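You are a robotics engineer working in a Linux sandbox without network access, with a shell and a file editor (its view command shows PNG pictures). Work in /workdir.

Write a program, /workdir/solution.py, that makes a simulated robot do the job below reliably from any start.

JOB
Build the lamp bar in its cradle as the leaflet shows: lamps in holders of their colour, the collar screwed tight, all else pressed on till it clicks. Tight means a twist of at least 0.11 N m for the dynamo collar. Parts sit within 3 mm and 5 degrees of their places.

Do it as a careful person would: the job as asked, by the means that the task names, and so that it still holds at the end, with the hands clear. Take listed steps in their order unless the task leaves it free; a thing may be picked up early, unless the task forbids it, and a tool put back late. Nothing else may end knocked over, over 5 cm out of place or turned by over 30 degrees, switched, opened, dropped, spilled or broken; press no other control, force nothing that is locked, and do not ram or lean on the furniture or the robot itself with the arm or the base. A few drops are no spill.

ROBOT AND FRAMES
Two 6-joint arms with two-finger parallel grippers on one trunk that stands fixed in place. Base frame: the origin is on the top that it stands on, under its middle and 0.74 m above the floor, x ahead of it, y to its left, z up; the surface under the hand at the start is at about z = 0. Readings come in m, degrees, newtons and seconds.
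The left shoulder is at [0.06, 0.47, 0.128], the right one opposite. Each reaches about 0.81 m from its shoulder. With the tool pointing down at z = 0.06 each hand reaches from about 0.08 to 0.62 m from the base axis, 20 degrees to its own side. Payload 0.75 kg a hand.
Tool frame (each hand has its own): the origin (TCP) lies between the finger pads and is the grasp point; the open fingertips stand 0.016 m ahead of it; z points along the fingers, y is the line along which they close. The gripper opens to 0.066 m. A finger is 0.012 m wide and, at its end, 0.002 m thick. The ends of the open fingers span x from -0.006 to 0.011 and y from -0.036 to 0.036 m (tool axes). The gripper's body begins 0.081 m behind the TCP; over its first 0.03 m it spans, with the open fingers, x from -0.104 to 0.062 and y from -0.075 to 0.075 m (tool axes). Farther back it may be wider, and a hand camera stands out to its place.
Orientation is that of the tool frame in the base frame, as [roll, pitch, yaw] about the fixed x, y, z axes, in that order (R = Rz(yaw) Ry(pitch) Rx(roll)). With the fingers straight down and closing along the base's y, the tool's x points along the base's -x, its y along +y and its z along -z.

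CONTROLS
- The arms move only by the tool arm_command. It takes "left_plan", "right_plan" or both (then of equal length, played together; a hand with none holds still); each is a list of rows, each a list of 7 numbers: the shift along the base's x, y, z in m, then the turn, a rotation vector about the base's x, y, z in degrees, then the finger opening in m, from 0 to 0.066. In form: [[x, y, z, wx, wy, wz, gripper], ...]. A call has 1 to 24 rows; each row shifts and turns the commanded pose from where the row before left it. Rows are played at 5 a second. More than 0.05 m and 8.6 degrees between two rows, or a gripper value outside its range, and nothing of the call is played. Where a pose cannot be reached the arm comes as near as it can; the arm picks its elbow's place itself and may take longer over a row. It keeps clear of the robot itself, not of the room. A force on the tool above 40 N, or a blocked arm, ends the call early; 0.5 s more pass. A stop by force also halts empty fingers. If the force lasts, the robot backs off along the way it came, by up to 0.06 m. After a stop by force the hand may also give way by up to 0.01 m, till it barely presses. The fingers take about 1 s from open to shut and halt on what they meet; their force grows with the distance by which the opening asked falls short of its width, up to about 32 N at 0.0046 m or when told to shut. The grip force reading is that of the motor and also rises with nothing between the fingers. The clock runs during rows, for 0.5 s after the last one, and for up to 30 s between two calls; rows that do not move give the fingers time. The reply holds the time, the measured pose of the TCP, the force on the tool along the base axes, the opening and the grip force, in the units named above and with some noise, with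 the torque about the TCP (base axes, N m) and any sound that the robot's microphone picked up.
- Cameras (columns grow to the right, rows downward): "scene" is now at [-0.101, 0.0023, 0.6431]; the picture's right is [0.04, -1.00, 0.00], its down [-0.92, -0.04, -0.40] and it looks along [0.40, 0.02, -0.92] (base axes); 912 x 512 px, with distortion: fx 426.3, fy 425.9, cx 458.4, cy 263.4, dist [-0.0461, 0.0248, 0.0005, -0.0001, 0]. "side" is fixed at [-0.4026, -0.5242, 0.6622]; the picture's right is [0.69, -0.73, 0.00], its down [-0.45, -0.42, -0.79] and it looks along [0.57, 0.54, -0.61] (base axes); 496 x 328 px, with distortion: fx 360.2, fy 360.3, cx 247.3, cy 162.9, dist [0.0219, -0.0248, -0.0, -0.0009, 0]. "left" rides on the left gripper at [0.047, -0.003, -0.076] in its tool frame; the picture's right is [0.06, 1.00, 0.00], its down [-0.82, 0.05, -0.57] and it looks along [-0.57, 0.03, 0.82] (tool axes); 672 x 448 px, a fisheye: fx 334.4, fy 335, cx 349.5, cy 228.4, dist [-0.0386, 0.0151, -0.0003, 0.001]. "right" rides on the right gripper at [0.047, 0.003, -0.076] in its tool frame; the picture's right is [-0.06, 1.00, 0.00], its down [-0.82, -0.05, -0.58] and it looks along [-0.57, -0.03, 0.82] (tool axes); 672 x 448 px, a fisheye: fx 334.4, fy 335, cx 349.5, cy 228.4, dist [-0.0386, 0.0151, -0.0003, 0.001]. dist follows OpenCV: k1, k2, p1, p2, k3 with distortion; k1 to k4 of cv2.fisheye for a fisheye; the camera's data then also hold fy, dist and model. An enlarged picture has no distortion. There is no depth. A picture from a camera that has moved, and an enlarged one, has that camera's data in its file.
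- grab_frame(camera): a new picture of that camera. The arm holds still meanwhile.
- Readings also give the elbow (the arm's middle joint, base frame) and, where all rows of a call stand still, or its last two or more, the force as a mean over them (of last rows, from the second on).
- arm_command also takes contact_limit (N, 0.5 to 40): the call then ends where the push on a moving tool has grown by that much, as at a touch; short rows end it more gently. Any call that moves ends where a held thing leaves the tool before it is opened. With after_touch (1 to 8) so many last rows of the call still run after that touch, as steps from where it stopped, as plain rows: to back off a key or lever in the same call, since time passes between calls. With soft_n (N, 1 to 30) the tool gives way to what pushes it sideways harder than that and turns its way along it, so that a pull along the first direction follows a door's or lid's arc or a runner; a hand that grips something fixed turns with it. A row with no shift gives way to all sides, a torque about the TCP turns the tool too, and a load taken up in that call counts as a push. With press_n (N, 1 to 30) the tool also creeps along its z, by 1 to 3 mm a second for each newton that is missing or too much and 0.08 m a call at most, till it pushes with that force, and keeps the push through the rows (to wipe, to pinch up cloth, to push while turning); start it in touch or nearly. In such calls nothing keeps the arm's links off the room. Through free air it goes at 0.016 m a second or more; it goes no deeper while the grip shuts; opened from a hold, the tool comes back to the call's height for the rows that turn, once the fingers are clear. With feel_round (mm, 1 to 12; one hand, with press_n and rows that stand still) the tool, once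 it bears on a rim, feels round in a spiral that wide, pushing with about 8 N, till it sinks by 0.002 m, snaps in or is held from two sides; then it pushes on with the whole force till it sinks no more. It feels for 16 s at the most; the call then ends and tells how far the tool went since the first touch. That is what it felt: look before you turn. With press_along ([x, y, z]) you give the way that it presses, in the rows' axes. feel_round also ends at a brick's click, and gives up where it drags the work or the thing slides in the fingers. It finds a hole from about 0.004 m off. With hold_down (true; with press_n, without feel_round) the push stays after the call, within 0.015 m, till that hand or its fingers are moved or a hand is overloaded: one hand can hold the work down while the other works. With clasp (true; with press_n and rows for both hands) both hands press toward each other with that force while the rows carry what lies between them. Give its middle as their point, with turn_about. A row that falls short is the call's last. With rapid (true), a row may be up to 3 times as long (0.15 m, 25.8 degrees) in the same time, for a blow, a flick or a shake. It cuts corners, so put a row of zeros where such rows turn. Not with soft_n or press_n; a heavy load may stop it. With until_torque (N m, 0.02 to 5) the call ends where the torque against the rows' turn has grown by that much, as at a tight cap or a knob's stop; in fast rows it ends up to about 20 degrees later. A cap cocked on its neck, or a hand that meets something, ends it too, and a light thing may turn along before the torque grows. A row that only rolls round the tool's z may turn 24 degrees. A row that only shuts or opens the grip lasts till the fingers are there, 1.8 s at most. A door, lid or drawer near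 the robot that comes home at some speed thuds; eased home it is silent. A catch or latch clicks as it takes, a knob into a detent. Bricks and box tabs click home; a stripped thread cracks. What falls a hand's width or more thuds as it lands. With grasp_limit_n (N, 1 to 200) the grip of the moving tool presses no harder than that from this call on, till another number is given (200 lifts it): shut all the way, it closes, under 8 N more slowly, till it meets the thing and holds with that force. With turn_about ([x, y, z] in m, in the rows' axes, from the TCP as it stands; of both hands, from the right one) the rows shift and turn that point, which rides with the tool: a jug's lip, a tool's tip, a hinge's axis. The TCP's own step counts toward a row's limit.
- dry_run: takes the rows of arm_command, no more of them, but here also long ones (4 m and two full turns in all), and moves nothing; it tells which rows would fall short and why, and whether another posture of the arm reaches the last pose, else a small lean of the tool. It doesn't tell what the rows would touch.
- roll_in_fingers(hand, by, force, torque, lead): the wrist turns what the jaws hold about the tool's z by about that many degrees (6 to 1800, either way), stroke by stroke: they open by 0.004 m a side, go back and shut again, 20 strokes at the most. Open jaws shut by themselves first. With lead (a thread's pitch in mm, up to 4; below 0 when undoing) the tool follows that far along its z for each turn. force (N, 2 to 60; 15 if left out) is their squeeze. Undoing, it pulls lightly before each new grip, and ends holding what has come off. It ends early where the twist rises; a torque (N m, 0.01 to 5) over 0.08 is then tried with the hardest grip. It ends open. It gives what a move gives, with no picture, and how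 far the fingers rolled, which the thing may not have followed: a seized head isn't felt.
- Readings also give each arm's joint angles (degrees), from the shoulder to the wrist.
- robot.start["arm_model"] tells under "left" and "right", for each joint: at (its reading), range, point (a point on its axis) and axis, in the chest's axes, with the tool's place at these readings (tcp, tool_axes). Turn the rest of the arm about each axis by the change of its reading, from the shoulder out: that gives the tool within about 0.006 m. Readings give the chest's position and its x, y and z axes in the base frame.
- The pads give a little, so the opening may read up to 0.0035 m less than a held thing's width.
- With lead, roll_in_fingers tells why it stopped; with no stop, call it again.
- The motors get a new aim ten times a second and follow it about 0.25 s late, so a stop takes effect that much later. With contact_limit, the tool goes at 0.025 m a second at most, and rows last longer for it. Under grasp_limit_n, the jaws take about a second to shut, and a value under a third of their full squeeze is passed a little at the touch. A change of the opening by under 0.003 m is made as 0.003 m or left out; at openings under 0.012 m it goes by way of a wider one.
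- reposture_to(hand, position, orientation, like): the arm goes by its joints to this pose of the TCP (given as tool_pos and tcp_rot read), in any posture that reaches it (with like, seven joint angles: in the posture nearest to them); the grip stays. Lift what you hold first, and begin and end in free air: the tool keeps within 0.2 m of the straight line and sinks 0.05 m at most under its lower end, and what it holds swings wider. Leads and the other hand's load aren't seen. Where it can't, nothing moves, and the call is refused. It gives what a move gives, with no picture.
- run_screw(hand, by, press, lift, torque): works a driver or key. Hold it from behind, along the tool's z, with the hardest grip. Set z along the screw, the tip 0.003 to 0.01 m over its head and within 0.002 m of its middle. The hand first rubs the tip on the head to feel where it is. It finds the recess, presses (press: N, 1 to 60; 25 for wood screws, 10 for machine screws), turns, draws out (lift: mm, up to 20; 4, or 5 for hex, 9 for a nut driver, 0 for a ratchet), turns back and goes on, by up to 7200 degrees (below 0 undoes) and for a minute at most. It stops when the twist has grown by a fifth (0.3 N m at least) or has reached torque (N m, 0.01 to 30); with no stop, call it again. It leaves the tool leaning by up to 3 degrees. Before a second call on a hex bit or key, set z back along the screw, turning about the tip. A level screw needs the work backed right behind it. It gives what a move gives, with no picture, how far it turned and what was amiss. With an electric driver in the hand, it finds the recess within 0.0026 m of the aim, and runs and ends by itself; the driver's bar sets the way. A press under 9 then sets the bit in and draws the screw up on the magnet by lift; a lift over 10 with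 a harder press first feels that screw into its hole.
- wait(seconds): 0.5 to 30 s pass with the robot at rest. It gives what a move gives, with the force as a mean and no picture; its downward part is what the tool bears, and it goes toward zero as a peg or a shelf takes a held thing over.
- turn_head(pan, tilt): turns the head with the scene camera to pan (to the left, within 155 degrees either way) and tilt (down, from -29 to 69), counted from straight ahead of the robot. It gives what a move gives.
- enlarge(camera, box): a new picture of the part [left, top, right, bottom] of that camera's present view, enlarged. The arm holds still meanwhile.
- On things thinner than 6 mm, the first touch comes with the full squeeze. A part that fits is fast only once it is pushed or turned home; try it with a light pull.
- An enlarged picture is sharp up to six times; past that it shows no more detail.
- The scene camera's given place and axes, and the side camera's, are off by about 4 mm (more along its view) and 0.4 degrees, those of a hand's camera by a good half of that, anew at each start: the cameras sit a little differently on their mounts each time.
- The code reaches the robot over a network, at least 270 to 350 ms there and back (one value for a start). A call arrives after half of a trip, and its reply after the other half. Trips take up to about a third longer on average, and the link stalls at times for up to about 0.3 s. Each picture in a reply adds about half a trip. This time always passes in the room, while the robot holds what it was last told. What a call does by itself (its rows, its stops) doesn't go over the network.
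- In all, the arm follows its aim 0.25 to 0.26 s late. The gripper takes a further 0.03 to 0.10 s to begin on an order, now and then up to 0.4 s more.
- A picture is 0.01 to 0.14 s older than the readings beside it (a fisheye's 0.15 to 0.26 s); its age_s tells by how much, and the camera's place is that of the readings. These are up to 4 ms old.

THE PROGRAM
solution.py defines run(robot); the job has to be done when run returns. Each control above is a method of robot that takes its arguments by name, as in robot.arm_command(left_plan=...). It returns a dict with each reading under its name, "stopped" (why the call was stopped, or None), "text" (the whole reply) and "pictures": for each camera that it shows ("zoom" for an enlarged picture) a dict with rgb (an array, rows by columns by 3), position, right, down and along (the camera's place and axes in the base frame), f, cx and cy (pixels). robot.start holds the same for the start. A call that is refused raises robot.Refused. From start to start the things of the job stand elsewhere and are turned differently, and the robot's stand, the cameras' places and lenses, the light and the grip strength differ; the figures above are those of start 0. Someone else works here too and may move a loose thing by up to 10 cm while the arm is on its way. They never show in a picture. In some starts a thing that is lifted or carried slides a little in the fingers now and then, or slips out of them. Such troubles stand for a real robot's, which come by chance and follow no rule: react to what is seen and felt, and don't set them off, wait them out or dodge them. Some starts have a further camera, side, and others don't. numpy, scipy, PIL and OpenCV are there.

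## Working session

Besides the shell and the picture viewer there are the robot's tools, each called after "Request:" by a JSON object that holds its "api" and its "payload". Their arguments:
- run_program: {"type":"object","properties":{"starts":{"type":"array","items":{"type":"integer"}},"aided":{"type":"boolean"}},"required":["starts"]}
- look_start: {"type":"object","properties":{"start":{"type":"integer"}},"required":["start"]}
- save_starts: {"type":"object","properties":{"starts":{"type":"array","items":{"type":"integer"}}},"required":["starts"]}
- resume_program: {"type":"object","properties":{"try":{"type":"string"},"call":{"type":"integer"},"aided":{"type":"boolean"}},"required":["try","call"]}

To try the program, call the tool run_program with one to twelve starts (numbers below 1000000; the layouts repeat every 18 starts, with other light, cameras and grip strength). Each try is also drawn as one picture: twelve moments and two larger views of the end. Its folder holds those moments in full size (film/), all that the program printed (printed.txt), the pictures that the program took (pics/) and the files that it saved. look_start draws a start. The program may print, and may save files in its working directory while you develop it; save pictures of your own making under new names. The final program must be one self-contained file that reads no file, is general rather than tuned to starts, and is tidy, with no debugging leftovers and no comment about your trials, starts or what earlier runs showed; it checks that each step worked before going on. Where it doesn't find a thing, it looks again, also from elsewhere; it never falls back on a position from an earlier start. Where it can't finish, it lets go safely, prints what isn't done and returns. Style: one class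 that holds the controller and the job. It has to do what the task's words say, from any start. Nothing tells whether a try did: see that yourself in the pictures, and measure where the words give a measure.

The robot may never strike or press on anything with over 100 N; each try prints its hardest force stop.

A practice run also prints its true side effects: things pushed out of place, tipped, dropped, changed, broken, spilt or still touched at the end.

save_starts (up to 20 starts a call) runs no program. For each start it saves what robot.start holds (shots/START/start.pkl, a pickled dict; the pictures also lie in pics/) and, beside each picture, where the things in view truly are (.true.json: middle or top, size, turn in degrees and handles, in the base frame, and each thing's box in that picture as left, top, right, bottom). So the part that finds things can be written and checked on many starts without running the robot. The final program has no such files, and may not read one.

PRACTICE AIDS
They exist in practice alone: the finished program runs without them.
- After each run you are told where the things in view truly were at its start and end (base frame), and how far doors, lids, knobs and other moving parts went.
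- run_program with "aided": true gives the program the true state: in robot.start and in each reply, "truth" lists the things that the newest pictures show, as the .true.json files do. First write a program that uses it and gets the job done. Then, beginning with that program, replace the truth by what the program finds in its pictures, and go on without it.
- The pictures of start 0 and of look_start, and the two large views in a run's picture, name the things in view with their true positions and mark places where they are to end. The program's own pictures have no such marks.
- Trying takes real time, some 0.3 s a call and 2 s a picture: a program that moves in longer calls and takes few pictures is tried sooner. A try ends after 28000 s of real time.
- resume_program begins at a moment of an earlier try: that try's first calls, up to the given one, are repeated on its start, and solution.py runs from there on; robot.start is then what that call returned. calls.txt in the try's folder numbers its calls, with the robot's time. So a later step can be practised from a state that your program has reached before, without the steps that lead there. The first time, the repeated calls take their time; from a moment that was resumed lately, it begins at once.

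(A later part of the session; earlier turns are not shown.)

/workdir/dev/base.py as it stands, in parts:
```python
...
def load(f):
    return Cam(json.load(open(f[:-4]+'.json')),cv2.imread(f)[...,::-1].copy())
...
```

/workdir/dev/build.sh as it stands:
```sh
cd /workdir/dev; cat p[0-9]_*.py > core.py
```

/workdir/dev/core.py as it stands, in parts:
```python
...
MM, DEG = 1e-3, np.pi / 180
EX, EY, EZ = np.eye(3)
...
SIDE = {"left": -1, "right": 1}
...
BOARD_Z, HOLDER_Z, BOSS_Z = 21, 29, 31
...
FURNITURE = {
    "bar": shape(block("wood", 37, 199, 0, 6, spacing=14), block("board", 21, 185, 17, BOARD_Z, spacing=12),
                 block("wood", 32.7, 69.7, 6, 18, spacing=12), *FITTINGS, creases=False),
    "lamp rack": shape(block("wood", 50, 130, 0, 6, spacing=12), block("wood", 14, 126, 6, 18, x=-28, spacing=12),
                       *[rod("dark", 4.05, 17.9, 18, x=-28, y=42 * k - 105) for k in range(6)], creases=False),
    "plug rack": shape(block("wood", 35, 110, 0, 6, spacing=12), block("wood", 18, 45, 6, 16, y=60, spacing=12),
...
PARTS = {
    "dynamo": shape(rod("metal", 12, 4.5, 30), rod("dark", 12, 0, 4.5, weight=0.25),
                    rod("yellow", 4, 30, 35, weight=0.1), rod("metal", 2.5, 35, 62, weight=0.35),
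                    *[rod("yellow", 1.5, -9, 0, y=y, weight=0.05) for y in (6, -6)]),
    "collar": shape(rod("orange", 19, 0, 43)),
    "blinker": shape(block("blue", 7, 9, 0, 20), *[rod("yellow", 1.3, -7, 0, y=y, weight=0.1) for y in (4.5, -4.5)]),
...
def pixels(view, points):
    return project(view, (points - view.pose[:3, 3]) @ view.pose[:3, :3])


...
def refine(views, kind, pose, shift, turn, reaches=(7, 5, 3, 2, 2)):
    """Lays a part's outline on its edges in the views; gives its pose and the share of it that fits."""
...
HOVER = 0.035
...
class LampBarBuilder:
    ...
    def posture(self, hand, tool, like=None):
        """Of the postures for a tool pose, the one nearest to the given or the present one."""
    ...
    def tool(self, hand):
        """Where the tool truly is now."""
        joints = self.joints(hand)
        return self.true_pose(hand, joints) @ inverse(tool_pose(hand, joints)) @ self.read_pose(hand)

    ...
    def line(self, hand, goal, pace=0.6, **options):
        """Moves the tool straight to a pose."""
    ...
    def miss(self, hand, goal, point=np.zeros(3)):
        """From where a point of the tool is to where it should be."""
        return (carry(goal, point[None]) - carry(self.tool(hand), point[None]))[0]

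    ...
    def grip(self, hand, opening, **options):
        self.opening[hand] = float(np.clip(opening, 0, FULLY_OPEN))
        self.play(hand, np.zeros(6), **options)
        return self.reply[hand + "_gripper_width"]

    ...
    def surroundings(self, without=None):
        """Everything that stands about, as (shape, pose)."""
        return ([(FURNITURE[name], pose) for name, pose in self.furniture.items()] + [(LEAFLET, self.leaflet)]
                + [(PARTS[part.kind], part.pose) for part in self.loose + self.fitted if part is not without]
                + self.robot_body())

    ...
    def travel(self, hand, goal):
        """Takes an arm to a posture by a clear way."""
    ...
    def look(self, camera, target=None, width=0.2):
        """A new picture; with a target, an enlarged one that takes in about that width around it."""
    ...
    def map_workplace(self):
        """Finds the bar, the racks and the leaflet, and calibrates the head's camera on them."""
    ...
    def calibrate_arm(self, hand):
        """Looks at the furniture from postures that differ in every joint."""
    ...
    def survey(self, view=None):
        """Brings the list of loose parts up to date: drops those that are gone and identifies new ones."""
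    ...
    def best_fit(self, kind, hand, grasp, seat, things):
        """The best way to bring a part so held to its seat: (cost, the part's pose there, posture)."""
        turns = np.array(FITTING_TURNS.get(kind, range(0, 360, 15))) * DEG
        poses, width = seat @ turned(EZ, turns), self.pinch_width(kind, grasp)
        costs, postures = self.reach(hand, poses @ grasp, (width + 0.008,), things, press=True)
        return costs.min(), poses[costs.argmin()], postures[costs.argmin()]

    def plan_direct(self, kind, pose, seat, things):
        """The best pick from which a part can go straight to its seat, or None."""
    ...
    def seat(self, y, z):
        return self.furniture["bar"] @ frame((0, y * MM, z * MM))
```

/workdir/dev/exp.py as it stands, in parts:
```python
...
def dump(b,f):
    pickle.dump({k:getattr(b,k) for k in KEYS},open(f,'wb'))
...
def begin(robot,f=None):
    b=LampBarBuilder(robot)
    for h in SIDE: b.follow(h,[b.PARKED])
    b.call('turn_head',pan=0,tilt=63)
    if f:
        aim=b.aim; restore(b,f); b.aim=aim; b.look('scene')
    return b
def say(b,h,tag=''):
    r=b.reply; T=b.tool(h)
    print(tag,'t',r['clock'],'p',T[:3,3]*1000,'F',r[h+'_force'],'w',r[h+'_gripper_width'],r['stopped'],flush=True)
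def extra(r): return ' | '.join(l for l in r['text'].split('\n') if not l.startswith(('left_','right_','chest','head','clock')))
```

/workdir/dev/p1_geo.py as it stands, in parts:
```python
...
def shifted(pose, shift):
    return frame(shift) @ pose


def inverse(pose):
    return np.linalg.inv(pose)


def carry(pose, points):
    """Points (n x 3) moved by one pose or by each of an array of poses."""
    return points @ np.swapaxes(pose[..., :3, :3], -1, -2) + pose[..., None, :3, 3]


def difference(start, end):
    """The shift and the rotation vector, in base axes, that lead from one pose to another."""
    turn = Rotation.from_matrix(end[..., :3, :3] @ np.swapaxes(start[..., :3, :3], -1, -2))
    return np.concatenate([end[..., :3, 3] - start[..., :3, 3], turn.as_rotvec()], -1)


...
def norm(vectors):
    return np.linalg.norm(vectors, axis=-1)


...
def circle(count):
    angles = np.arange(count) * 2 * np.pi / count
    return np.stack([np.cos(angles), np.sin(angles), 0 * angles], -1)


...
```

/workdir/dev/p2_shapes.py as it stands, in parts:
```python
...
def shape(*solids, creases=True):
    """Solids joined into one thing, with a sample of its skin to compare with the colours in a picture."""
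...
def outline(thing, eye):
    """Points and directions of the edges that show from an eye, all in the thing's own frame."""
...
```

```bash
cd /workdir/dev; cat exp.py fake.py t6.py t8.py base.py; cat ../solution.py; ls ../runs ../shots
```

```text
import sys,time,pickle,os
from core import *
np.set_printoptions(precision=2, suppress=True, linewidth=170)
KEYS='errors fixes scene_error table_hue furniture leaflet loose fitted held aim opening mount'.split()
def dump(b,f):
    pickle.dump({k:getattr(b,k) for k in KEYS},open(f,'wb'))
def restore(b,f):
    for k,v in pickle.load(open(f,'rb')).items(): setattr(b,k,v)
def begin(robot,f=None):
    b=LampBarBuilder(robot)
    for h in SIDE: b.follow(h,[b.PARKED])
    b.call('turn_head',pan=0,tilt=63)
    if f:
        aim=b.aim; restore(b,f); b.aim=aim; b.look('scene')
    return b
def say(b,h,tag=''):
    r=b.reply; T=b.tool(h)
    print(tag,'t',r['clock'],'p',T[:3,3]*1000,'F',r[h+'_force'],'w',r[h+'_gripper_width'],r['stopped'],flush=True)
def extra(r): return ' | '.join(l for l in r['text'].split('\n') if not l.startswith(('left_','right_','chest','head','clock')))
from core import *
import core, glob, json, pickle, time
from base import grid
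def pic(f):
    d=json.load(open(f[:-4]+'.json')); d['rgb']=cv2.imread(f)[...,::-1].copy(); return d
def draw(v,thing,pose,im=None,col=(255,0,255),r=12):
    im=v.rgb.copy() if im is None else im
    P,_,_=outline(thing,(inverse(pose)@v.pose)[:3,3])
    for u in pixels(v,carry(pose,P)): cv2.circle(im,tuple(int(a*16) for a in np.clip(u,-9,2000)),r,col,-1,cv2.LINE_AA,4)
    return im
def truth(s):
    out={}
    for f in glob.glob(f'/workdir/shots/{s}/pics/*.true.json'):
        for t in json.load(open(f))['things']: out[tuple(t['centre'])]=t
    return list(out.values())
class Fake:
    def __init__(s,n):
        s.start=pickle.load(open(f'/workdir/shots/{n}/start.pkl','rb')); d=glob.glob(f'/workdir/runs/00[78]_start{n}')[0]
        s.wide=pic(d+'/pics/003_scene.png'); s.tiles=[pic(f) for f in sorted(glob.glob(d+'/pics/*zoom.png'))]; s.n=0
        q=LampBarBuilder.PARKED
        for h in SIDE:
            T=tool_pose(h,q); s.start[h+'_joint angles']=list(np.insert(q/DEG,2,0)); 
        s.park={}
        for h in SIDE:
            T=tool_pose(h,q); s.park.update({h+'_joint angles':list(np.insert(q/DEG,2,0)),h+'_tool_pos':T[:3,3],h+'_tcp_rot':Rotation.from_matrix(T[:3,:3]).as_euler('xyz',degrees=True),h+'_gripper_width':0.066})
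    def grab_frame(s,camera): return dict(s.park,pictures={camera:s.wide})
    def enlarge(s,camera,box):
        s.n+=1; w=s.wide; K=np.array([[w['f'],0,w['cx']],[0,w['fy'],w['cy']],[0,0,1]])
        c=cv2.undistortPoints(np.float64(box).reshape(2,1,2),K,np.array(w['dist']))[:,0]; f=912/(c[1,0]-c[0,0]); m=c.mean(0)
        x,y=np.meshgrid((np.arange(912)-456)/f+m[0],(np.arange(514)-257)/f+m[1]); v=make_view(w)
        acc=lookup(np.float32(w['rgb']),project(v,np.stack([x,y,x*0+1],-1)))*1e-4; ws=x*0+1e-4
        for t in s.tiles:
            u=np.stack([x*t['f']+t['cx'],y*t['f']+t['cy']],-1); H,W=t['rgb'].shape[:2]
            k=np.clip(np.minimum(np.minimum(u[...,0],W-1-u[...,0]),np.minimum(u[...,1],H-1-u[...,1]))/30,0,1)
            if k.max()>0:
                im=np.float32(t['rgb']); z=cv2.GaussianBlur(im,(0,0),0.4*t['f']/f) if t['f']/f>1.3 else im
                z=lookup(z,u); ref=lookup(np.float32(w['rgb']),project(v,np.stack([x,y,x*0+1],-1)))
                acc+=z*k[...,None]*(ref[k>0].mean()/z[k>0].mean()); ws+=k
        p=dict(s.tiles[0],rgb=np.uint8(np.clip(acc/ws[...,None]+.5,0,255)),f=f,cx=456-m[0]*f,cy=257-m[1]*f)
        return dict(s.park,pictures={'zoom':p})
from fake import *
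import sys,os
ims=[]
NM={'lens':'lamp lens','collar':'dynamo collar','blinker':'blinker block'}
CZ={'lens':17,'collar':21.5,'blinker':6.5,'dynamo':26.5,'propeller':8}
for n in map(int,sys.argv[1:]):
    t=time.time(); F=Fake(n); b=LampBarBuilder(F); b.map_workplace(); b.survey(); T=truth(n); v=b.wide['scene']
    cnt={k:sum(p.kind==k for p in b.loose) for k in KIT}
    E=[]
    for p in b.loose:
        c=(p.pose@[0,0,CZ.get(p.kind,5)*MM,1])[:3]; o=[x for x in T if x['name']==NM.get(p.kind,p.kind)]
        if o:
            x=min(o,key=lambda x:norm(c-x['centre'])); E.append((p.kind,(c-x['centre'])*1000,np.degrees(np.arccos(p.pose[2,2])),x['tilt'],p.merit))
    m=np.median([e[1] for e in E],0)*[1,1,0]
    print(n,'count',{k:c for k,c in cnt.items() if c!=KIT[k]},'pics',F.n,'t',round(time.time()-t),'shift',m.round(1),'minmerit',round(min(p.merit for p in b.loose),2),flush=True)
    for k,d,a,a0,me in E:
        if (norm(d-m)>2.5 and k!='propeller') or norm(d-m)>20 or abs(a-a0)>7: print('    ',k,(d-m).round(1),round(a),a0,round(me,2))
    row=[]
    for p in sorted(b.loose,key=lambda p:p.kind):
        im=draw(p.seen,PARTS[p.kind],p.pose); u=pixels(p.seen,(p.pose@[*PARTS[p.kind].middle,1])[:3]); r=int(p.seen.grain*{'propeller':80,'dynamo':50,'collar':34}.get(p.kind,24))
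        im=cv2.resize(cv2.getRectSubPix(im,(2*r,2*r),tuple(map(float,u))),(110,110),interpolation=cv2.INTER_AREA); cv2.putText(im,f'{p.merit:.2f}',(1,10),0,0.4,(255,255,255)); row.append(im)
    ims+=(row+[row[0]*0]*18)[:18]
    for p in b.loose: p.seen=None
    pickle.dump((b.furniture,b.leaflet,b.loose),open(f'lay{n}.pkl','wb'))
grid(ims,18,f=f'/tmp/s{sys.argv[1]}.png')
from fake import *
import sys
np.set_printoptions(precision=1,suppress=True,linewidth=170)
for n in map(int,sys.argv[1:]):
    b=LampBarBuilder(Fake(n)); b.furniture,b.leaflet,b.loose=pickle.load(open(f'lay{n}.pkl','rb'))
    for p in b.loose:
        t=time.time(); k,y,z=[s for st in STEPS for s in st if s[0]==p.kind][0]; th=b.surroundings(p); S=b.seat(y,z)
        pl=b.plan_direct(k,p.pose,S,th)
        if pl:
            c,P,q=b.best_fit(k,pl.hand,pl.grasp,S,th); G=pl.grasp
            print(k,p.pose[:2,3]*1000,pl.hand,'c %.1f %.1f'%(pl.cost,c),'lean',round(np.arccos(-G[2,2])/DEG),'cam',['up','down'][int(G[2,0]<0)],'tip',(G@[0,0,.016,1])[:3]*1000,(pl.posture/DEG).astype(int),(q/DEG).astype(int),'%.1fs'%(time.time()-t))
        else: print(k,p.pose[:2,3]*1000,'none',len(b.picks(k,p.pose,th,False)),'%.1fs'%(time.time()-t))
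import numpy as np, cv2, json, pickle, sys, os
from scipy.spatial.transform import Rotation as Rot
np.set_printoptions(precision=4, suppress=True, linewidth=170)
UP=np.array([0,0,1.])
SIGN={'left':-1,'right':1}
SH={'left':np.array([0.06,0.47,0.128]),'right':np.array([0.06,-0.47,0.128])}
L1=np.hypot(0.3,0.06); A1=np.arctan2(0.06,0.3); L2=0.3; L3=0.1997
M=np.array([[0,0,1],[0,1,0],[-1,0,0.]])
LIM=np.radians([[-175,175],[-104,70],[2,178],[-175,175],[-105,126],[-175,175]])
def rot(ax,a):
    v=np.zeros(3); v[ax]=a; return Rot.from_rotvec(v).as_matrix()
def rv(v): return Rot.from_rotvec(v).as_matrix()
def logr(R): return Rot.from_matrix(R).as_rotvec()
def unit(v): return np.asarray(v,float)/np.linalg.norm(v)
def fk(h,q):
    s=SIGN[h]
    R1=rot(2,s*q[0]); e=SH[h]+R1@rot(1,q[1]+A1)@(L1*UP)
    R3=R1@rot(1,q[1]+q[2]-np.pi/2); w=e+R3[:,0]*L2
    R=R3@rot(0,s*q[3])@rot(1,q[4])@rot(0,s*q[5])@M
    return w+R[:,2]*L3,R
def ik(h,p,R):
    s=SIGN[h]; w=p-R[:,2]*L3-SH[h]; r=np.hypot(w[0],w[1]); d=np.linalg.norm(w)
    if d>L1+L2-1e-3 or d<0.05: return []
    psi=np.arctan2(w[1],w[0]); a=np.arctan2(r,w[2])-np.arccos((L1*L1+d*d-L2*L2)/(2*L1*d))
    b=np.arctan2(r-L1*np.sin(a),w[2]-L1*np.cos(a))
    W=(rot(2,psi)@rot(1,b-np.pi/2)).T@R@M.T
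    out=[]
    for f in (1,-1):
        q5=f*np.arccos(np.clip(W[0,0],-1,1))
        q=np.array([s*psi,a-A1,b-a+A1,s*np.arctan2(f*W[1,0],-f*W[2,0]),q5,s*np.arctan2(f*W[0,1],f*W[0,2])])
        if np.all(q>LIM[:,0]) and np.all(q<LIM[:,1]): out.append(q)
    return out
def tool(az,tilt):
    """tool whose +x side faces azimuth az; tilt>0: camera side down"""
    x=np.array([np.cos(az),np.sin(az),0]); R=np.column_stack([x,np.cross(-UP,x),-UP])
    return R@rot(1,-tilt)
def rd(r,h):
    return np.array(r[h+'_tool_pos']),Rot.from_euler('xyz',r[h+'_tcp_rot'],degrees=True).as_matrix()
def rq(r,h): return np.radians(np.delete(r[h+'_joint angles'],2))
def repost(robot,h,p,R,q=None):
    kw={} if q is None else dict(like=[float(x) for x in np.insert(np.degrees(q),2,0)])
    return robot.reposture_to(hand=h,position=[float(x) for x in p],orientation=[float(x) for x in Rot.from_matrix(R).as_euler('xyz',degrees=True)],**kw)
class Cam:
    def __init__(s,d,rgb=None):
        s.p=np.array(d['position'],float); U,_,V=np.linalg.svd(np.array([d['right'],d['down'],d['along']],float).T); s.R=U@V
        s.f=np.array([d['f'],d.get('fy',d['f'])]); s.c=np.array([d['cx'],d['cy']]); s.k=d.get('dist'); s.model=d.get('model')
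        s.rgb=d.get('rgb') if rgb is None else rgb
    def loc(s,X):
        x=X[...,:2]/X[...,2:]
        if s.model=='fisheye':
            r=np.linalg.norm(X[...,:2],axis=-1,keepdims=True)+1e-12; t=np.arctan2(r,X[...,2:]); k=s.k; t2=t*t
            x=X[...,:2]/r*t*(1+t2*(k[0]+t2*(k[1]+t2*(k[2]+t2*k[3]))))
        elif s.model=='radial':
            k=s.k; r2=(x*x).sum(-1,keepdims=True); a,b=x[...,:1],x[...,1:]
            x=x*(1+r2*(k[0]+r2*(k[1]+r2*k[4])))+np.concatenate([2*k[2]*a*b+k[3]*(r2+2*a*a),k[2]*(r2+2*b*b)+2*k[3]*a*b],-1)
        return x*s.f+s.c
    def proj(s,X): return s.loc((np.asarray(X,float)-s.p)@s.R)
    def ray(s,uv):
        uv=np.asarray(uv,float).reshape(-1,1,2); K=np.array([[s.f[0],0,s.c[0]],[0,s.f[1],s.c[1]],[0,0,1]])
        if s.model=='fisheye': x=cv2.fisheye.undistortPoints(uv,K,np.array(s.k))
        elif s.model=='radial': x=cv2.undistortPoints(uv,K,np.array(s.k))
        else: x=(uv-s.c)/s.f
        x=x.reshape(-1,2); d=np.c_[x,np.ones(len(x))]@s.R.T
        return d/np.linalg.norm(d,axis=1,keepdims=True)
    def onz(s,uv,z):
        d=s.ray(uv); return s.p+d*((z-s.p[2])/d[:,2])[:,None]
def load(f):
    return Cam(json.load(open(f[:-4]+'.json')),cv2.imread(f)[...,::-1].copy())
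def save(f,rgb): cv2.imwrite(f,np.ascontiguousarray(rgb[...,::-1]))
def grid(ims,n,f='/tmp/a.png',sc=1):
    H=max(i.shape[0] for i in ims);W=max(i.shape[1] for i in ims)
    o=np.zeros((H*((len(ims)+n-1)//n),W*n,3),np.uint8)
    for k,i in enumerate(ims): o[k//n*H:k//n*H+i.shape[0],k%n*W:k%n*W+i.shape[1]]=i
    save(f,cv2.resize(o,None,fx=sc,fy=sc,interpolation=cv2.INTER_AREA if sc<1 else cv2.INTER_CUBIC) if sc!=1 else o)
import sys; sys.path.insert(0,'/workdir/dev')
from exp import *
def run(robot):
    b=begin(robot,'/workdir/runs/009_start0/state.pkl'); h='left'; log=[]
    B=b.furniture['bar']; p=(B@[0,0.085,0.14,1])[:3]; T=leaning(p,bearing(SHOULDER[h]-p),45*DEG,0)
    b.opening[h]=0.02; b.travel(h,b.postures(h,T)[0])
    def step(dq,n=1,rest=0):
        P=tool_pose(h,np.linspace(b.aim[h],b.aim[h]+dq*DEG,n+1)); b.aim[h]=b.aim[h]+dq*DEG
        b.play(h,np.vstack([difference(P[:-1],P[1:]),np.zeros((rest,6))])); log.append((b.aim[h],b.joints(h),b.read_pose(h),b.reply[h+'_force'],b.reply['clock']))
    d=np.array([1,1,-1,1,1,1.])
    for s in [1]*2+[0.1]*20+[0]*3+[-0.2]*20+[0]*2+[0.3]*12: step(d*s)
    for s in [0.5]*6: step(d*s,4)
    for s in [-1]*6: step(d*s,8)
    for s in [1]*6: step(d*s,1)
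    for s in [-2,2,-2,2,-2,2]: step(d*s,2)
    pickle.dump(log,open('log.pkl','wb'))
../runs:
002_start0
003_start0
004_start0
005_start0
006_start0
007_start0
007_start1
007_start10
007_start11
007_start2
007_start3
007_start4
007_start5
007_start6
007_start7
007_start8
007_start9
008_start12
008_start13
008_start14
008_start15
008_start16
008_start17
009_start0
009_start1
009_start3
010_start0

../shots:
0
1
10
11
12
13
14
15
16
17
2
3
4
5
6
7
8
9
```

View /workdir/start0/pics/000_scene.png

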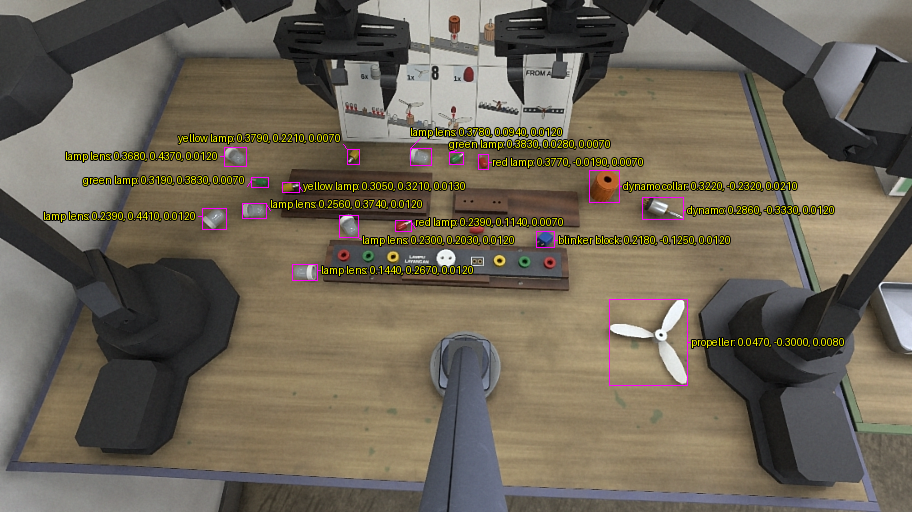

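```bash
cd /workdir/dev; sh build.sh; cat > ../solution.py <<'E'
import sys; sys.path.insert(0,'/workdir/dev')
from exp import *
def run(robot):
    b=begin(robot); b.map_workplace(); b.survey()
    for h in SIDE:
        b.calibrate_arm(h); print(h,len(b.fixes[h]),b.reply['clock'],b.errors[h][:6]/DEG,b.errors[h][6:9]*1000)
    for p in b.loose:
        p.seen=None; print(p.kind,p.pose[:3,3]*1000,p.pose[:3,2],round(p.merit,2))
    dump(b,'state.pkl')
E
cat ../runs/009_start0/printed.txt | head -40; ls ../pics | head; ls ../runs/009_start0
```

```text
survey 60.03500294685364
left True [ 69.1 -12.3 119.2   0.1  63.3   0.2] [ 0.63 -3.57  4.44 -0.6  -1.24 -1.02] 33.6
left True [ 76.7  11.7 108.5   1.   21.6   0.4] [-1.08 -1.41  0.22 -0.05  0.18 -0.09] 36.4
left True [ 88.9   7.9 113.7 -43.5  67.   90.9] [ 0.12 -0.38  0.57  0.29  0.31 -0.23] 40.3
left True [  71.     6.5  106.4  -13.2   52.  -107.8] [0.6  0.51 0.14 0.03 0.02 0.02] 46.9
left True [  36.     2.5  120.4   45.4   66.4 -104. ] [ 1.02 -0.15  0.36 -0.06  0.11  0.12] 51.2
left True [ 44.7 -28.7 129.7  22.5  51.2 109.8] [-0.24 -0.15 -1.09  0.05  0.01  0.01] 58.1
left True [  62.2   11.1  100.1  -10.2   86.4 -139.8] [ 0.13 -0.15 -0.16 -0.01 -0.07  0.  ] 68.7
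[ 0.47  0.09 -0.39 -1.25 -0.48 -0.11 -0.34 -1.55  2.64 -0.11  0.4  -0.03 -0.9  -0.8  -1.26 -0.24  0.06  0.05]
right True [ 73.    0.  106.2   0.2  63.8  -0.3] [ 4.65 -3.6   2.01 -2.05 -2.25  1.59] 79.5
right True [78.7 23.1 90.6  2.3 25.6  1.5] [-2.69  1.47  0.22  0.15  0.46  0.2 ] 82.5
right True [ 89.6  17.9  98.8 -41.2  67.1  86.2] [ 0.82 -0.84 -0.1   0.07  0.08 -0.14] 86.4
right True [  73.7   17.4   89.   -10.1   55.7 -109.6] [ 0.68 -1.41 -0.32 -0.08 -0.04 -0.05] 92.8
right True [ 44.5  12.  107.5  47.4  65.7 -98.9] [ 1.09 -0.3   0.16  0.01  0.41 -0.09] 97.0
right True [ 54.4 -17.9 121.7  22.8  44.8 113. ] [-0.49  0.13 -0.24 -0.05 -0.07 -0.04] 103.8
right True [  67.4   21.3   83.7   -8.3   90.2 -141.9] [ 0.19  0.34 -0.25 -0.01  0.03  0.01] 114.2
[ 0.92 -0.08 -0.34 -2.88  1.42  0.28  5.18 -0.05  1.79 -0.28  0.21  0.06  1.42  0.99 -1.87  0.02  0.12  0.06]
time 161.38498997688293
hover t 125.6 p [100.75 234.4   48.27] F [0.4, -0.2, 1.7] w 0.0 None
[ 1.76  0.4  -1.83] [ 1.07 -0.9   0.92] 6.200000000000017
touch [-0.49 -2.24  2.77] [-1.1, 4.8, 7.2] left joints allow a turn about the tool's z of: [250.0, -90.0]
hover t 137.8 p [171.13  81.25  67.96] F [-1.8, 4.9, 0.0] w 0.0 None
[0.25 0.37 1.62] [-0.82  0.78 -0.13] 6.300000000000011
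touch [ 0.74 -1.23  0.91] [-0.1, -0.3, 13.6] left joints allow a turn about the tool's z of: [250.0, -100.0]
hover t 155.6 p [  95.31 -160.78   43.27] F [0.5, 0.1, 1.9] w 0.0 None
[ 0.96 -1.93  1.5 ] [ 0.42 -0.49 -0.83] 6.100000000000023
touch [-0.63  4.11  3.83] [0.5, -0.1, 2.3] right joints allow a turn about the tool's z of: [90.0, -250.0]
hover t 167.8 p [170.83   3.51  66.46] F [-0.3, -6.4, -0.2] w 0.0 None
[-0.51 -0.27 -3.24] [0.7  0.11 0.04] 4.0
touch [-0.38  4.15  5.96] [0.0, 1.5, 1.4] right joints allow a turn about the tool's z of: [90.0, -250.0]
calls.txt
film
film.png
pics
printed.txt
solution.py
state.pkl
```

Request:
{"api": "run_program", "payload": {"starts": [0]}}

```text
start 0: the program ran to its end; ended at 122 s after 58 calls; force stops 0; side effects: none; picture: runs/011_start0/film.png
truly, at the start (base frame, m): dynamo middle [0.286, -0.333, 0.012], turned -116.0 degrees; dynamo collar middle [0.322, -0.232, 0.021], turned 105.0 degrees; blinker block middle [0.218, -0.125, 0.012], turned 50.0 degrees; red lamp middle [0.377, -0.019, 0.007], turned -158.0 degrees; green lamp middle [0.383, 0.028, 0.007], turned -51.0 degrees; yellow lamp middle [0.305, 0.321, 0.013], turned 18.0 degrees; yellow lamp middle [0.379, 0.221, 0.007], turned 155.0 degrees; green lamp middle [0.319, 0.383, 0.007], turned -101.0 degrees; red lamp middle [0.239, 0.114, 0.007], turned -145.0 degrees; lamp lens middle [0.378, 0.094, 0.012], turned -107.0 degrees; lamp lens middle [0.144, 0.267, 0.012], turned 90.0 degrees; lamp lens middle [0.239, 0.441, 0.012], turned -38.0 degrees; lamp lens middle [0.256, 0.374, 0.012], turned -89.0 degrees; lamp lens middle [0.368, 0.437, 0.012], turned -124.0 degrees; lamp lens middle [0.23, 0.203, 0.012], turned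 125.0 degrees; propeller middle [0.047, -0.3, 0.008], turned -71.0 degrees
truly, at the end (base frame, m): dynamo middle [0.286, -0.333, 0.012], turned -116.0 degrees; dynamo collar middle [0.322, -0.232, 0.021], turned 105.0 degrees; blinker block middle [0.218, -0.125, 0.012], turned 50.0 degrees; red lamp middle [0.377, -0.019, 0.007], turned -158.0 degrees; green lamp middle [0.383, 0.028, 0.007], turned -51.0 degrees; yellow lamp middle [0.305, 0.321, 0.013], turned 18.0 degrees; yellow lamp middle [0.379, 0.221, 0.007], turned 155.0 degrees; green lamp middle [0.319, 0.383, 0.007], turned -101.0 degrees; red lamp middle [0.239, 0.114, 0.007], turned -145.0 degrees; lamp lens middle [0.378, 0.094, 0.012], turned -107.0 degrees; lamp lens middle [0.144, 0.267, 0.012], turned 90.0 degrees; lamp lens middle [0.239, 0.441, 0.012], turned -38.0 degrees; lamp lens middle [0.256, 0.374, 0.012], turned -89.0 degrees; lamp lens middle [0.368, 0.437, 0.012], turned -124.0 degrees; lamp lens middle [0.23, 0.203, 0.012], turned 125.0 degrees; propeller middle [0.047, -0.3, 0.008], turned -71.0 degrees
left 7 76.4 [ 0.41 -0.01 -0.28 -1.25 -0.49 -0.14] [ 2.8  -3.14 -1.67]
right 7 122.2 [ 0.86 -0.02 -0.24 -2.87  1.37  0.15] [ 8.39 -0.35 -1.09]
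collar [ 323.19 -232.36    0.64] [ 0.04 -0.02  1.  ] 1.25
propeller [  67.54 -296.67    0.18] [-0.01 -0.02  1.  ] 1.07
lens [250.74 209.51  11.82] [-0.84 -0.54  0.02] 1.08
lens [150.49 247.44  11.87] [-0.03  1.   -0.  ] 1.27
lens [385.7  448.16  12.23] [-0.63 -0.78 -0.04] 1.05
lens [232.01 448.34  12.11] [ 0.81 -0.59 -0.03] 1.11
lens [390.84 107.72  12.11] [-0.29 -0.96  0.03] 1.19
lens [262.47 388.71  12.91] [-0.   -1.   -0.08] 1.0
blinker [ 223.61 -119.95   11.1 ] [ 0.41 -0.9  -0.11] 0.96
cap [242.85  -3.01  10.18] [-0.1  -0.99 -0.01] 1.41
yellow lamp [314.27 314.87  11.75] [-0.43  0.89  0.15] 1.38
green lamp [392.27  23.47   7.09] [-0.69  0.71  0.12] 1.31
green lamp [327.   384.42   6.92] [-0.22 -0.97  0.03] 1.33
yellow lamp [382.99 219.84   7.37] [ 0.92 -0.39 -0.03] 1.29
red lamp [247.55 107.34   8.54] [-0.52  0.84 -0.14] 1.21
red lamp [388.11 -19.65   6.94] [-0.94 -0.35  0.03] 1.42
```

```bash
cd /workdir; head -8 runs/011_start0/calls.txt | cut -c1-200; tail -3 runs/011_start0/calls.txt | cut -c1-200; cd dev; python - <<'E'
import pickle
d=pickle.load(open('../runs/011_start0/state.pkl','rb'))
pickle.dump((d['furniture'],d['leaflet'],d['loose']),open('lay0.pkl','wb'))
print(d['furniture'])
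E
OMP_NUM_THREADS=1 python t8.py 0
```

```text
1 2.4 s arm_command
2 5.0 s arm_command
3 6.4 s turn_head
4 6.7 s grab_frame
5 8.4 s enlarge
6 9.0 s enlarge
7 9.6 s enlarge
8 10.2 s enlarge
56 114.5 s grab_frame
57 120.8 s arm_command
58 122.2 s arm_command
{'bar': array([[ 0.99999932,  0.00116641,  0.        ,  0.17642218],
       [-0.00116641,  0.99999932,  0.        ,  0.03406305],
       [ 0.        ,  0.        ,  1.        ,  0.        ],
       [ 0.        ,  0.        ,  0.        ,  1.        ]]), 'lamp rack': array([[ 9.99999747e-01,  7.11487309e-04,  0.00000000e+00,
         3.06663801e-01],
       [-7.11487309e-04,  9.99999747e-01,  0.00000000e+00,
         1.98941493e-01],
       [ 0.00000000e+00,  0.00000000e+00,  1.00000000e+00,
         0.00000000e+00],
       [ 0.00000000e+00,  0.00000000e+00,  0.00000000e+00,
         1.00000000e+00]]), 'plug rack': array([[ 9.99999832e-01,  5.80202390e-04,  0.00000000e+00,
         2.91509989e-01],
       [-5.80202390e-04,  9.99999832e-01,  0.00000000e+00,
        -8.10479734e-02],
       [ 0.00000000e+00,  0.00000000e+00,  1.00000000e+00,
         0.00000000e+00],
       [ 0.00000000e+00,  0.00000000e+00,  0.00000000e+00,
         1.00000000e+00]])}
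collar [ 323.2 -232.4] right c 0.5 0.2 lean 0 cam up tip [ 0. -0. 16.] [ 40  11 115   2  54  -5] [76 36 68  0 74  2] 1.3s
propeller [  67.5 -296.7] right c 0.8 0.4 lean 0 cam up tip [ 0. -0.  4.] [ 88 -19 154   0  44   8] [76 35 64  0 80 17] 0.6s
lens [250.7 209.5] left c 1.7 0.6 lean 60 cam down tip [ 6.1  0.  16. ] [ 74  12 122 -32  58 -52] [ 37  -1 163 -63 -50  19] 0.4s
lens [150.5 247.4] left c 1.5 0.7 lean 60 cam up tip [ 6.1 -0.  16. ] [ 48 -21 163  54  23 -87] [ 91  28 108 -36  93 -28] 0.3s
lens [385.7 448.2] left c 1.0 0.3 lean 45 cam up tip [ 4.9  0.  15.6] [ 36  10 138 113 -53 -39] [64 28 96  3 99  3] 0.4s
lens [232.  448.3] left c 1.0 0.6 lean 60 cam down tip [ 6.1 -0.  16. ] [ 19   7 132  -9  71 -11] [ 37  -1 162 -63 -50  19] 0.3s
lens [390.8 107.7] right c 1.3 0.8 lean 52 cam up tip [ 5.5 -0.  16.2] [ 56  43  70  18  31 -29] [  86   45   69  -53   25 -112] 0.5s
lens [262.5 388.7] left c 1.1 0.6 lean 60 cam down tip [ 6.1  0.  16. ] [ 47   9 131 -24  68 -27] [ 37  -1 162 -63 -50  19] 0.4s
blinker [ 223.6 -119.9] right c 2.5 0.9 lean 45 cam up tip [-0.  -3.5  8.5] [  38   17  131 -102  -50   41] [ 69  13 125  95  14  69] 0.1s
cap [242.8  -3. ] none 10 0.6s
yellow lamp [314.3 314.9] none 9 0.5s
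green lamp [392.3  23.5] left c 1.3 0.5 lean 52 cam up tip [ 3.2 -0.   7.5] [ 55  28  97 -12  24  19] [ 56  35  88  21 104  22] 0.4s
green lamp [327.  384.4] left c 1.3 0.4 lean 60 cam down tip [2.6 0.  7.5] [ 38   8 128 -29  59 -45] [ 80   0 161  27 -42  -9] 0.4s
yellow lamp [383.  219.8] none 17 0.4s
red lamp [247.5 107.3] none 8 0.7s
red lamp [388.1 -19.6] right c 1.6 0.5 lean 45 cam down tip [2.1 0.  5.9] [ 65  31  98 -61  32 -86] [ 81  44  68 -11  23  15] 0.4s
```

View /workdir/start0/pics/000_left.png

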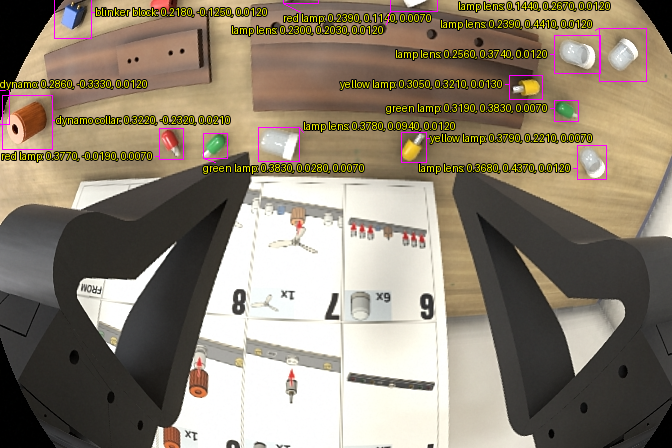

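```bash
cd /workdir/dev; cat >> exp.py <<'E'
class Counter:
    """Counts the calls, so that a checkpoint knows its call number."""
    def __init__(s,robot,n=0): s.r=robot; s.n=n; s.start=robot.start; s.Refused=robot.Refused
    def __getattr__(s,k):
        f=getattr(s.r,k)
        def g(**a):
            s.n+=1; return f(**a)
        return g
def slim(v):
    if hasattr(v,'maps'): v.maps=None
def checkpoint(b,name,**more):
    d={k:v for k,v in b.__dict__.items() if k!='robot'}
    pickle.dump((b.robot.n,d,more),open(name+'.ck','wb')); print('CHECKPOINT',name,b.robot.n,flush=True)
def resume(robot,f):
    n,d,more=pickle.load(open('/workdir/runs/'+f+'.ck','rb'))
    b=LampBarBuilder.__new__(LampBarBuilder); b.__dict__.update(d); b.robot=Counter(robot,n)
    return b,SimpleNamespace(**more)
def near(b,kind,xy): return min((p for p in b.loose if p.kind==kind),key=lambda p:norm(p.pose[:2,3]*1000-xy))
def draw(v,thing,pose,im=None,col=(255,0,255),r=12):
    im=v.rgb.copy() if im is None else im
    P,_,_=outline(thing,(inverse(pose)@v.pose)[:3,3])
    for u in pixels(v,carry(pose,P)): cv2.circle(im,tuple(int(a*16) for a in np.clip(u,-9,2000)),r,col,-1,cv2.LINE_AA,4)
    return im
SHOTS=[]
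def shot(im,f='m.png',n=3,w=520):
    SHOTS.append(cv2.resize(im,(w,w*2//3),interpolation=cv2.INTER_AREA)); H,W=SHOTS[0].shape[:2]
    o=np.zeros((H*((len(SHOTS)+n-1)//n),W*n,3),np.uint8)
    for k,i in enumerate(SHOTS): o[k//n*H:k//n*H+H,k%n*W:k%n*W+W]=i
    cv2.imwrite(f,o[...,::-1])
def six(a,b):
    d=difference(a,b); return np.append(d[:3]*1000,d[3:]/DEG)
def keep(v,name,**more):
    pickle.dump((SimpleNamespace(**{k:x for k,x in v.__dict__.items() if k not in('maps','smooth')}),more),open(name+'.view','wb'))
E
cat > ../solution.py <<'E'
import sys; sys.path.insert(0,'/workdir/dev')
from exp import *
def run(robot):
    b=begin(Counter(robot),'/workdir/runs/011_start0/state.pkl')
    p=near(b,'green lamp',(392,23)); k=p.kind; S=b.seat(125,HOLDER_Z); th=b.surroundings(p)
    pk=b.plan_direct(k,p.pose,S,th); h=pk.hand; b.opening[h]=pk.opening
    b.travel(h,b.posture(h,shifted(p.pose@pk.grasp,HOVER*EZ),pk.posture)); say(b,h,'hover')
    v=b.look(h); shot(draw(v,PARTS[k],p.pose))
    v=b.look(h,p.pose[:3,3],0.07); keep(v,'hover',pose=p.pose)
    pose,sh=refine([v],k,p.pose,(2*MM,2*MM,0.5*MM),6*DEG,(24,16,10,6,4)); print('refine',six(p.pose,pose),sh); shot(draw(v,PARTS[k],pose))
    G=pose@pk.grasp
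    b.line(h,shifted(G,8*MM*EZ)); say(b,h,'8'); print(b.miss(h,G)*1000)
    b.line(h,G,pace=0.2); say(b,h,'0'); print(b.miss(h,G)*1000)
    for i in range(2):
        b.line(h,G,pace=0.2); print(b.miss(h,G)*1000)
    v=b.look(h,pose[:3,3],0.07); shot(draw(v,PARTS[k],pose))
    b.grip(h,0); say(b,h,'shut'); print(extra(b.reply), b.reply[h+'_grip_force'])
    inh=inverse(b.tool(h))@pose; print('tool vs planned',six(G,b.tool(h)))
    b.line(h,shifted(G,HOVER*EZ)); say(b,h,'up')
    b.loose.remove(p); b.held=SimpleNamespace(hand=h,kind=k,in_hand=inh)
    v=b.look(h,(b.tool(h)@inh)[:3,3],0.07); shot(draw(v,PARTS[k],b.tool(h)@inh)); keep(v,'held',pose=b.tool(h)@inh,tool=b.tool(h))
    c,P,q=b.best_fit(k,h,inverse(inh),S,b.surroundings())
    b.travel(h,b.posture(h,shifted(P@inverse(inh),0.025*EZ),q)); say(b,h,'above')
    v=b.look(h,S[:3,3]+0.012*EZ,0.1); shot(draw(v,FURNITURE['bar'],b.furniture['bar'],draw(v,PARTS[k],b.tool(h)@inh))); keep(v,'above',pose=b.tool(h)@inh,tool=b.tool(h))
    v=b.look('scene',S[:3,3]+0.02*EZ,0.1); shot(draw(v,PARTS[k],b.tool(h)@inh)); keep(v,'above_scene',pose=b.tool(h)@inh,tool=b.tool(h))
    checkpoint(b,'a',P=P,S=S)
E
```

```text
(no output)
```

Request:
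{"api": "run_program", "payload": {"starts": [0]}}

```text
start 0: the program ran to its end; ended at 26 s after 18 calls; force stops 0; side effects: nl lamp1 is still touched; picture: runs/012_start0/film.png
truly, at the start (base frame, m): dynamo middle [0.286, -0.333, 0.012], turned -116.0 degrees; dynamo collar middle [0.322, -0.232, 0.021], turned 105.0 degrees; blinker block middle [0.218, -0.125, 0.012], turned 50.0 degrees; red lamp middle [0.377, -0.019, 0.007], turned -158.0 degrees; green lamp middle [0.383, 0.028, 0.007], turned -51.0 degrees; yellow lamp middle [0.305, 0.321, 0.013], turned 18.0 degrees; yellow lamp middle [0.379, 0.221, 0.007], turned 155.0 degrees; green lamp middle [0.319, 0.383, 0.007], turned -101.0 degrees; red lamp middle [0.239, 0.114, 0.007], turned -145.0 degrees; lamp lens middle [0.378, 0.094, 0.012], turned -107.0 degrees; lamp lens middle [0.144, 0.267, 0.012], turned 90.0 degrees; lamp lens middle [0.239, 0.441, 0.012], turned -38.0 degrees; lamp lens middle [0.256, 0.374, 0.012], turned -89.0 degrees; lamp lens middle [0.368, 0.437, 0.012], turned -124.0 degrees; lamp lens middle [0.23, 0.203, 0.012], turned 125.0 degrees; propeller middle [0.047, -0.3, 0.008], turned -71.0 degrees
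truly, at the end (base frame, m): dynamo middle [0.286, -0.333, 0.012], turned -116.0 degrees; dynamo collar middle [0.322, -0.232, 0.021], turned 105.0 degrees; blinker block middle [0.218, -0.125, 0.012], turned 50.0 degrees; red lamp middle [0.377, -0.019, 0.007], turned -158.0 degrees; green lamp middle [0.173, 0.166, 0.059], turned 23.0 degrees; yellow lamp middle [0.305, 0.321, 0.013], turned 18.0 degrees; yellow lamp middle [0.379, 0.221, 0.007], turned 155.0 degrees; green lamp middle [0.319, 0.383, 0.007], turned -101.0 degrees; red lamp middle [0.239, 0.114, 0.007], turned -145.0 degrees; lamp lens middle [0.378, 0.094, 0.012], turned -107.0 degrees; lamp lens middle [0.144, 0.267, 0.012], turned 90.0 degrees; lamp lens middle [0.239, 0.441, 0.012], turned -38.0 degrees; lamp lens middle [0.256, 0.374, 0.012], turned -89.0 degrees; lamp lens middle [0.368, 0.437, 0.012], turned -124.0 degrees; lamp lens middle [0.23, 0.203, 0.012], turned 125.0 degrees; propeller middle [0.047, -0.3, 0.008], turned -71.0 degrees
hover t 11.1 p [382.01  32.55  51.33] F [1.2, -0.5, 2.2] w 0.03 None
refine [-0.28 -0.14  1.41 -4.22 -3.37 -4.51] 0.5091324768684529
8 t 13.8 p [381.16  35.42  28.65] F [0.2, -1.9, 1.7] w 0.03 None
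[ -0.1    1.1  -10.23]
0 t 15.0 p [382.48  36.73  20.45] F [1.0, -1.1, 3.2] w 0.03 None
[-1.43 -0.22 -2.03]
[-1.44 -0.26 -1.61]
[-1.4  -0.31 -1.53]
shut t 18.9 p [386.3   39.53  20.24] F [1.7, 0.2, 3.9] w 0.0126 None
left joints allow a turn about the tool's z of: [190.0, -160.0] 32.4
tool vs planned [ 5.24  3.01  1.83 -0.56 -0.05  1.  ]
up t 20.4 p [379.33  37.16  51.08] F [-0.3, -0.1, -3.4] w 0.0126 None
above t 25.2 p [188.16 158.65  72.25] F [0.5, -1.8, 1.2] w 0.0126 None
CHECKPOINT a 18
```

View /workdir/runs/012_start0/m.png

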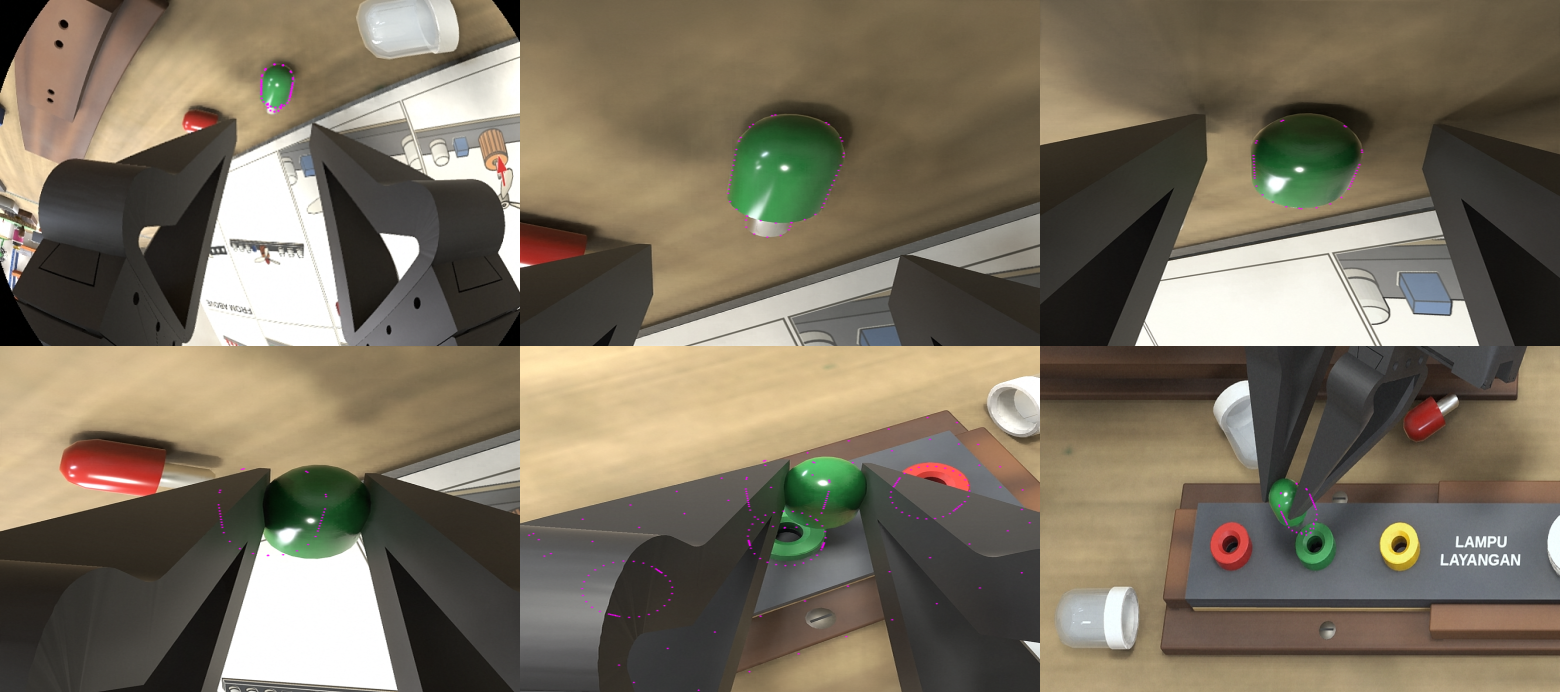

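```bash
cd /workdir/dev; cat > ../solution.py <<'E'
import sys; sys.path.insert(0,'/workdir/dev')
from exp import *
def run(robot):
    b,m=resume(robot,'012_start0/a'); h=b.held.hand; k=b.held.kind; S=m.S; P=m.P
    inh=b.held.in_hand.copy(); print(inh[:3,3]*1000,inh[:3,2]); inh[1,3]=0
    v=b.look(h,S[:3,3]+0.012*EZ,0.1); w=b.look('scene',S[:3,3]+0.02*EZ,0.1); T=b.tool(h)
    pose,sh=refine([v],k,T@inh,2*MM,1*DEG,(24,16,10,6,4)); print('hand only',six(inh,inverse(T)@pose),sh)
    pose2,sh=refine([w],k,T@inh,2*MM,1*DEG,(16,10,6,4)); print('scene only',six(inh,inverse(T)@pose2),sh)
    pose3,sh=refine([v,w],k,pose,2*MM,3*DEG,(16,10,6,4)); print('both',six(inh,inverse(T)@pose3),sh)
    shot(draw(v,PARTS[k],pose3)); shot(draw(w,PARTS[k],pose3))
    inh=inverse(T)@pose3; tip=(inh@[0,0,-0.01,1])[:3]
    G=P@inverse(inh)
    for z in 18,14,12,10,8,6,4,2,0,-2,-4,-6,-8:
        st=b.line(h,shifted(G,z*MM*EZ),pace=0.3,free=z>10); r=b.reply
        print(z,'miss',b.miss(h,G,tip)*1000,'ang',six(b.tool(h),G)[3:],'F',r[h+'_force'],extra(r)[:200].replace('left joints allow a turn about the tool',''))
        if z in(12,2,-8): 
            v=b.look('scene',S[:3,3]+0.02*EZ,0.1); shot(draw(v,PARTS[k],b.tool(h)@inh))
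    v=b.look(h,S[:3,3]+0.012*EZ,0.1); shot(draw(v,PARTS[k],b.tool(h)@inh))
    checkpoint(b,'b',G=G,inh=inh,S=S,tip=tip)
E
```

```text
(no output)
```

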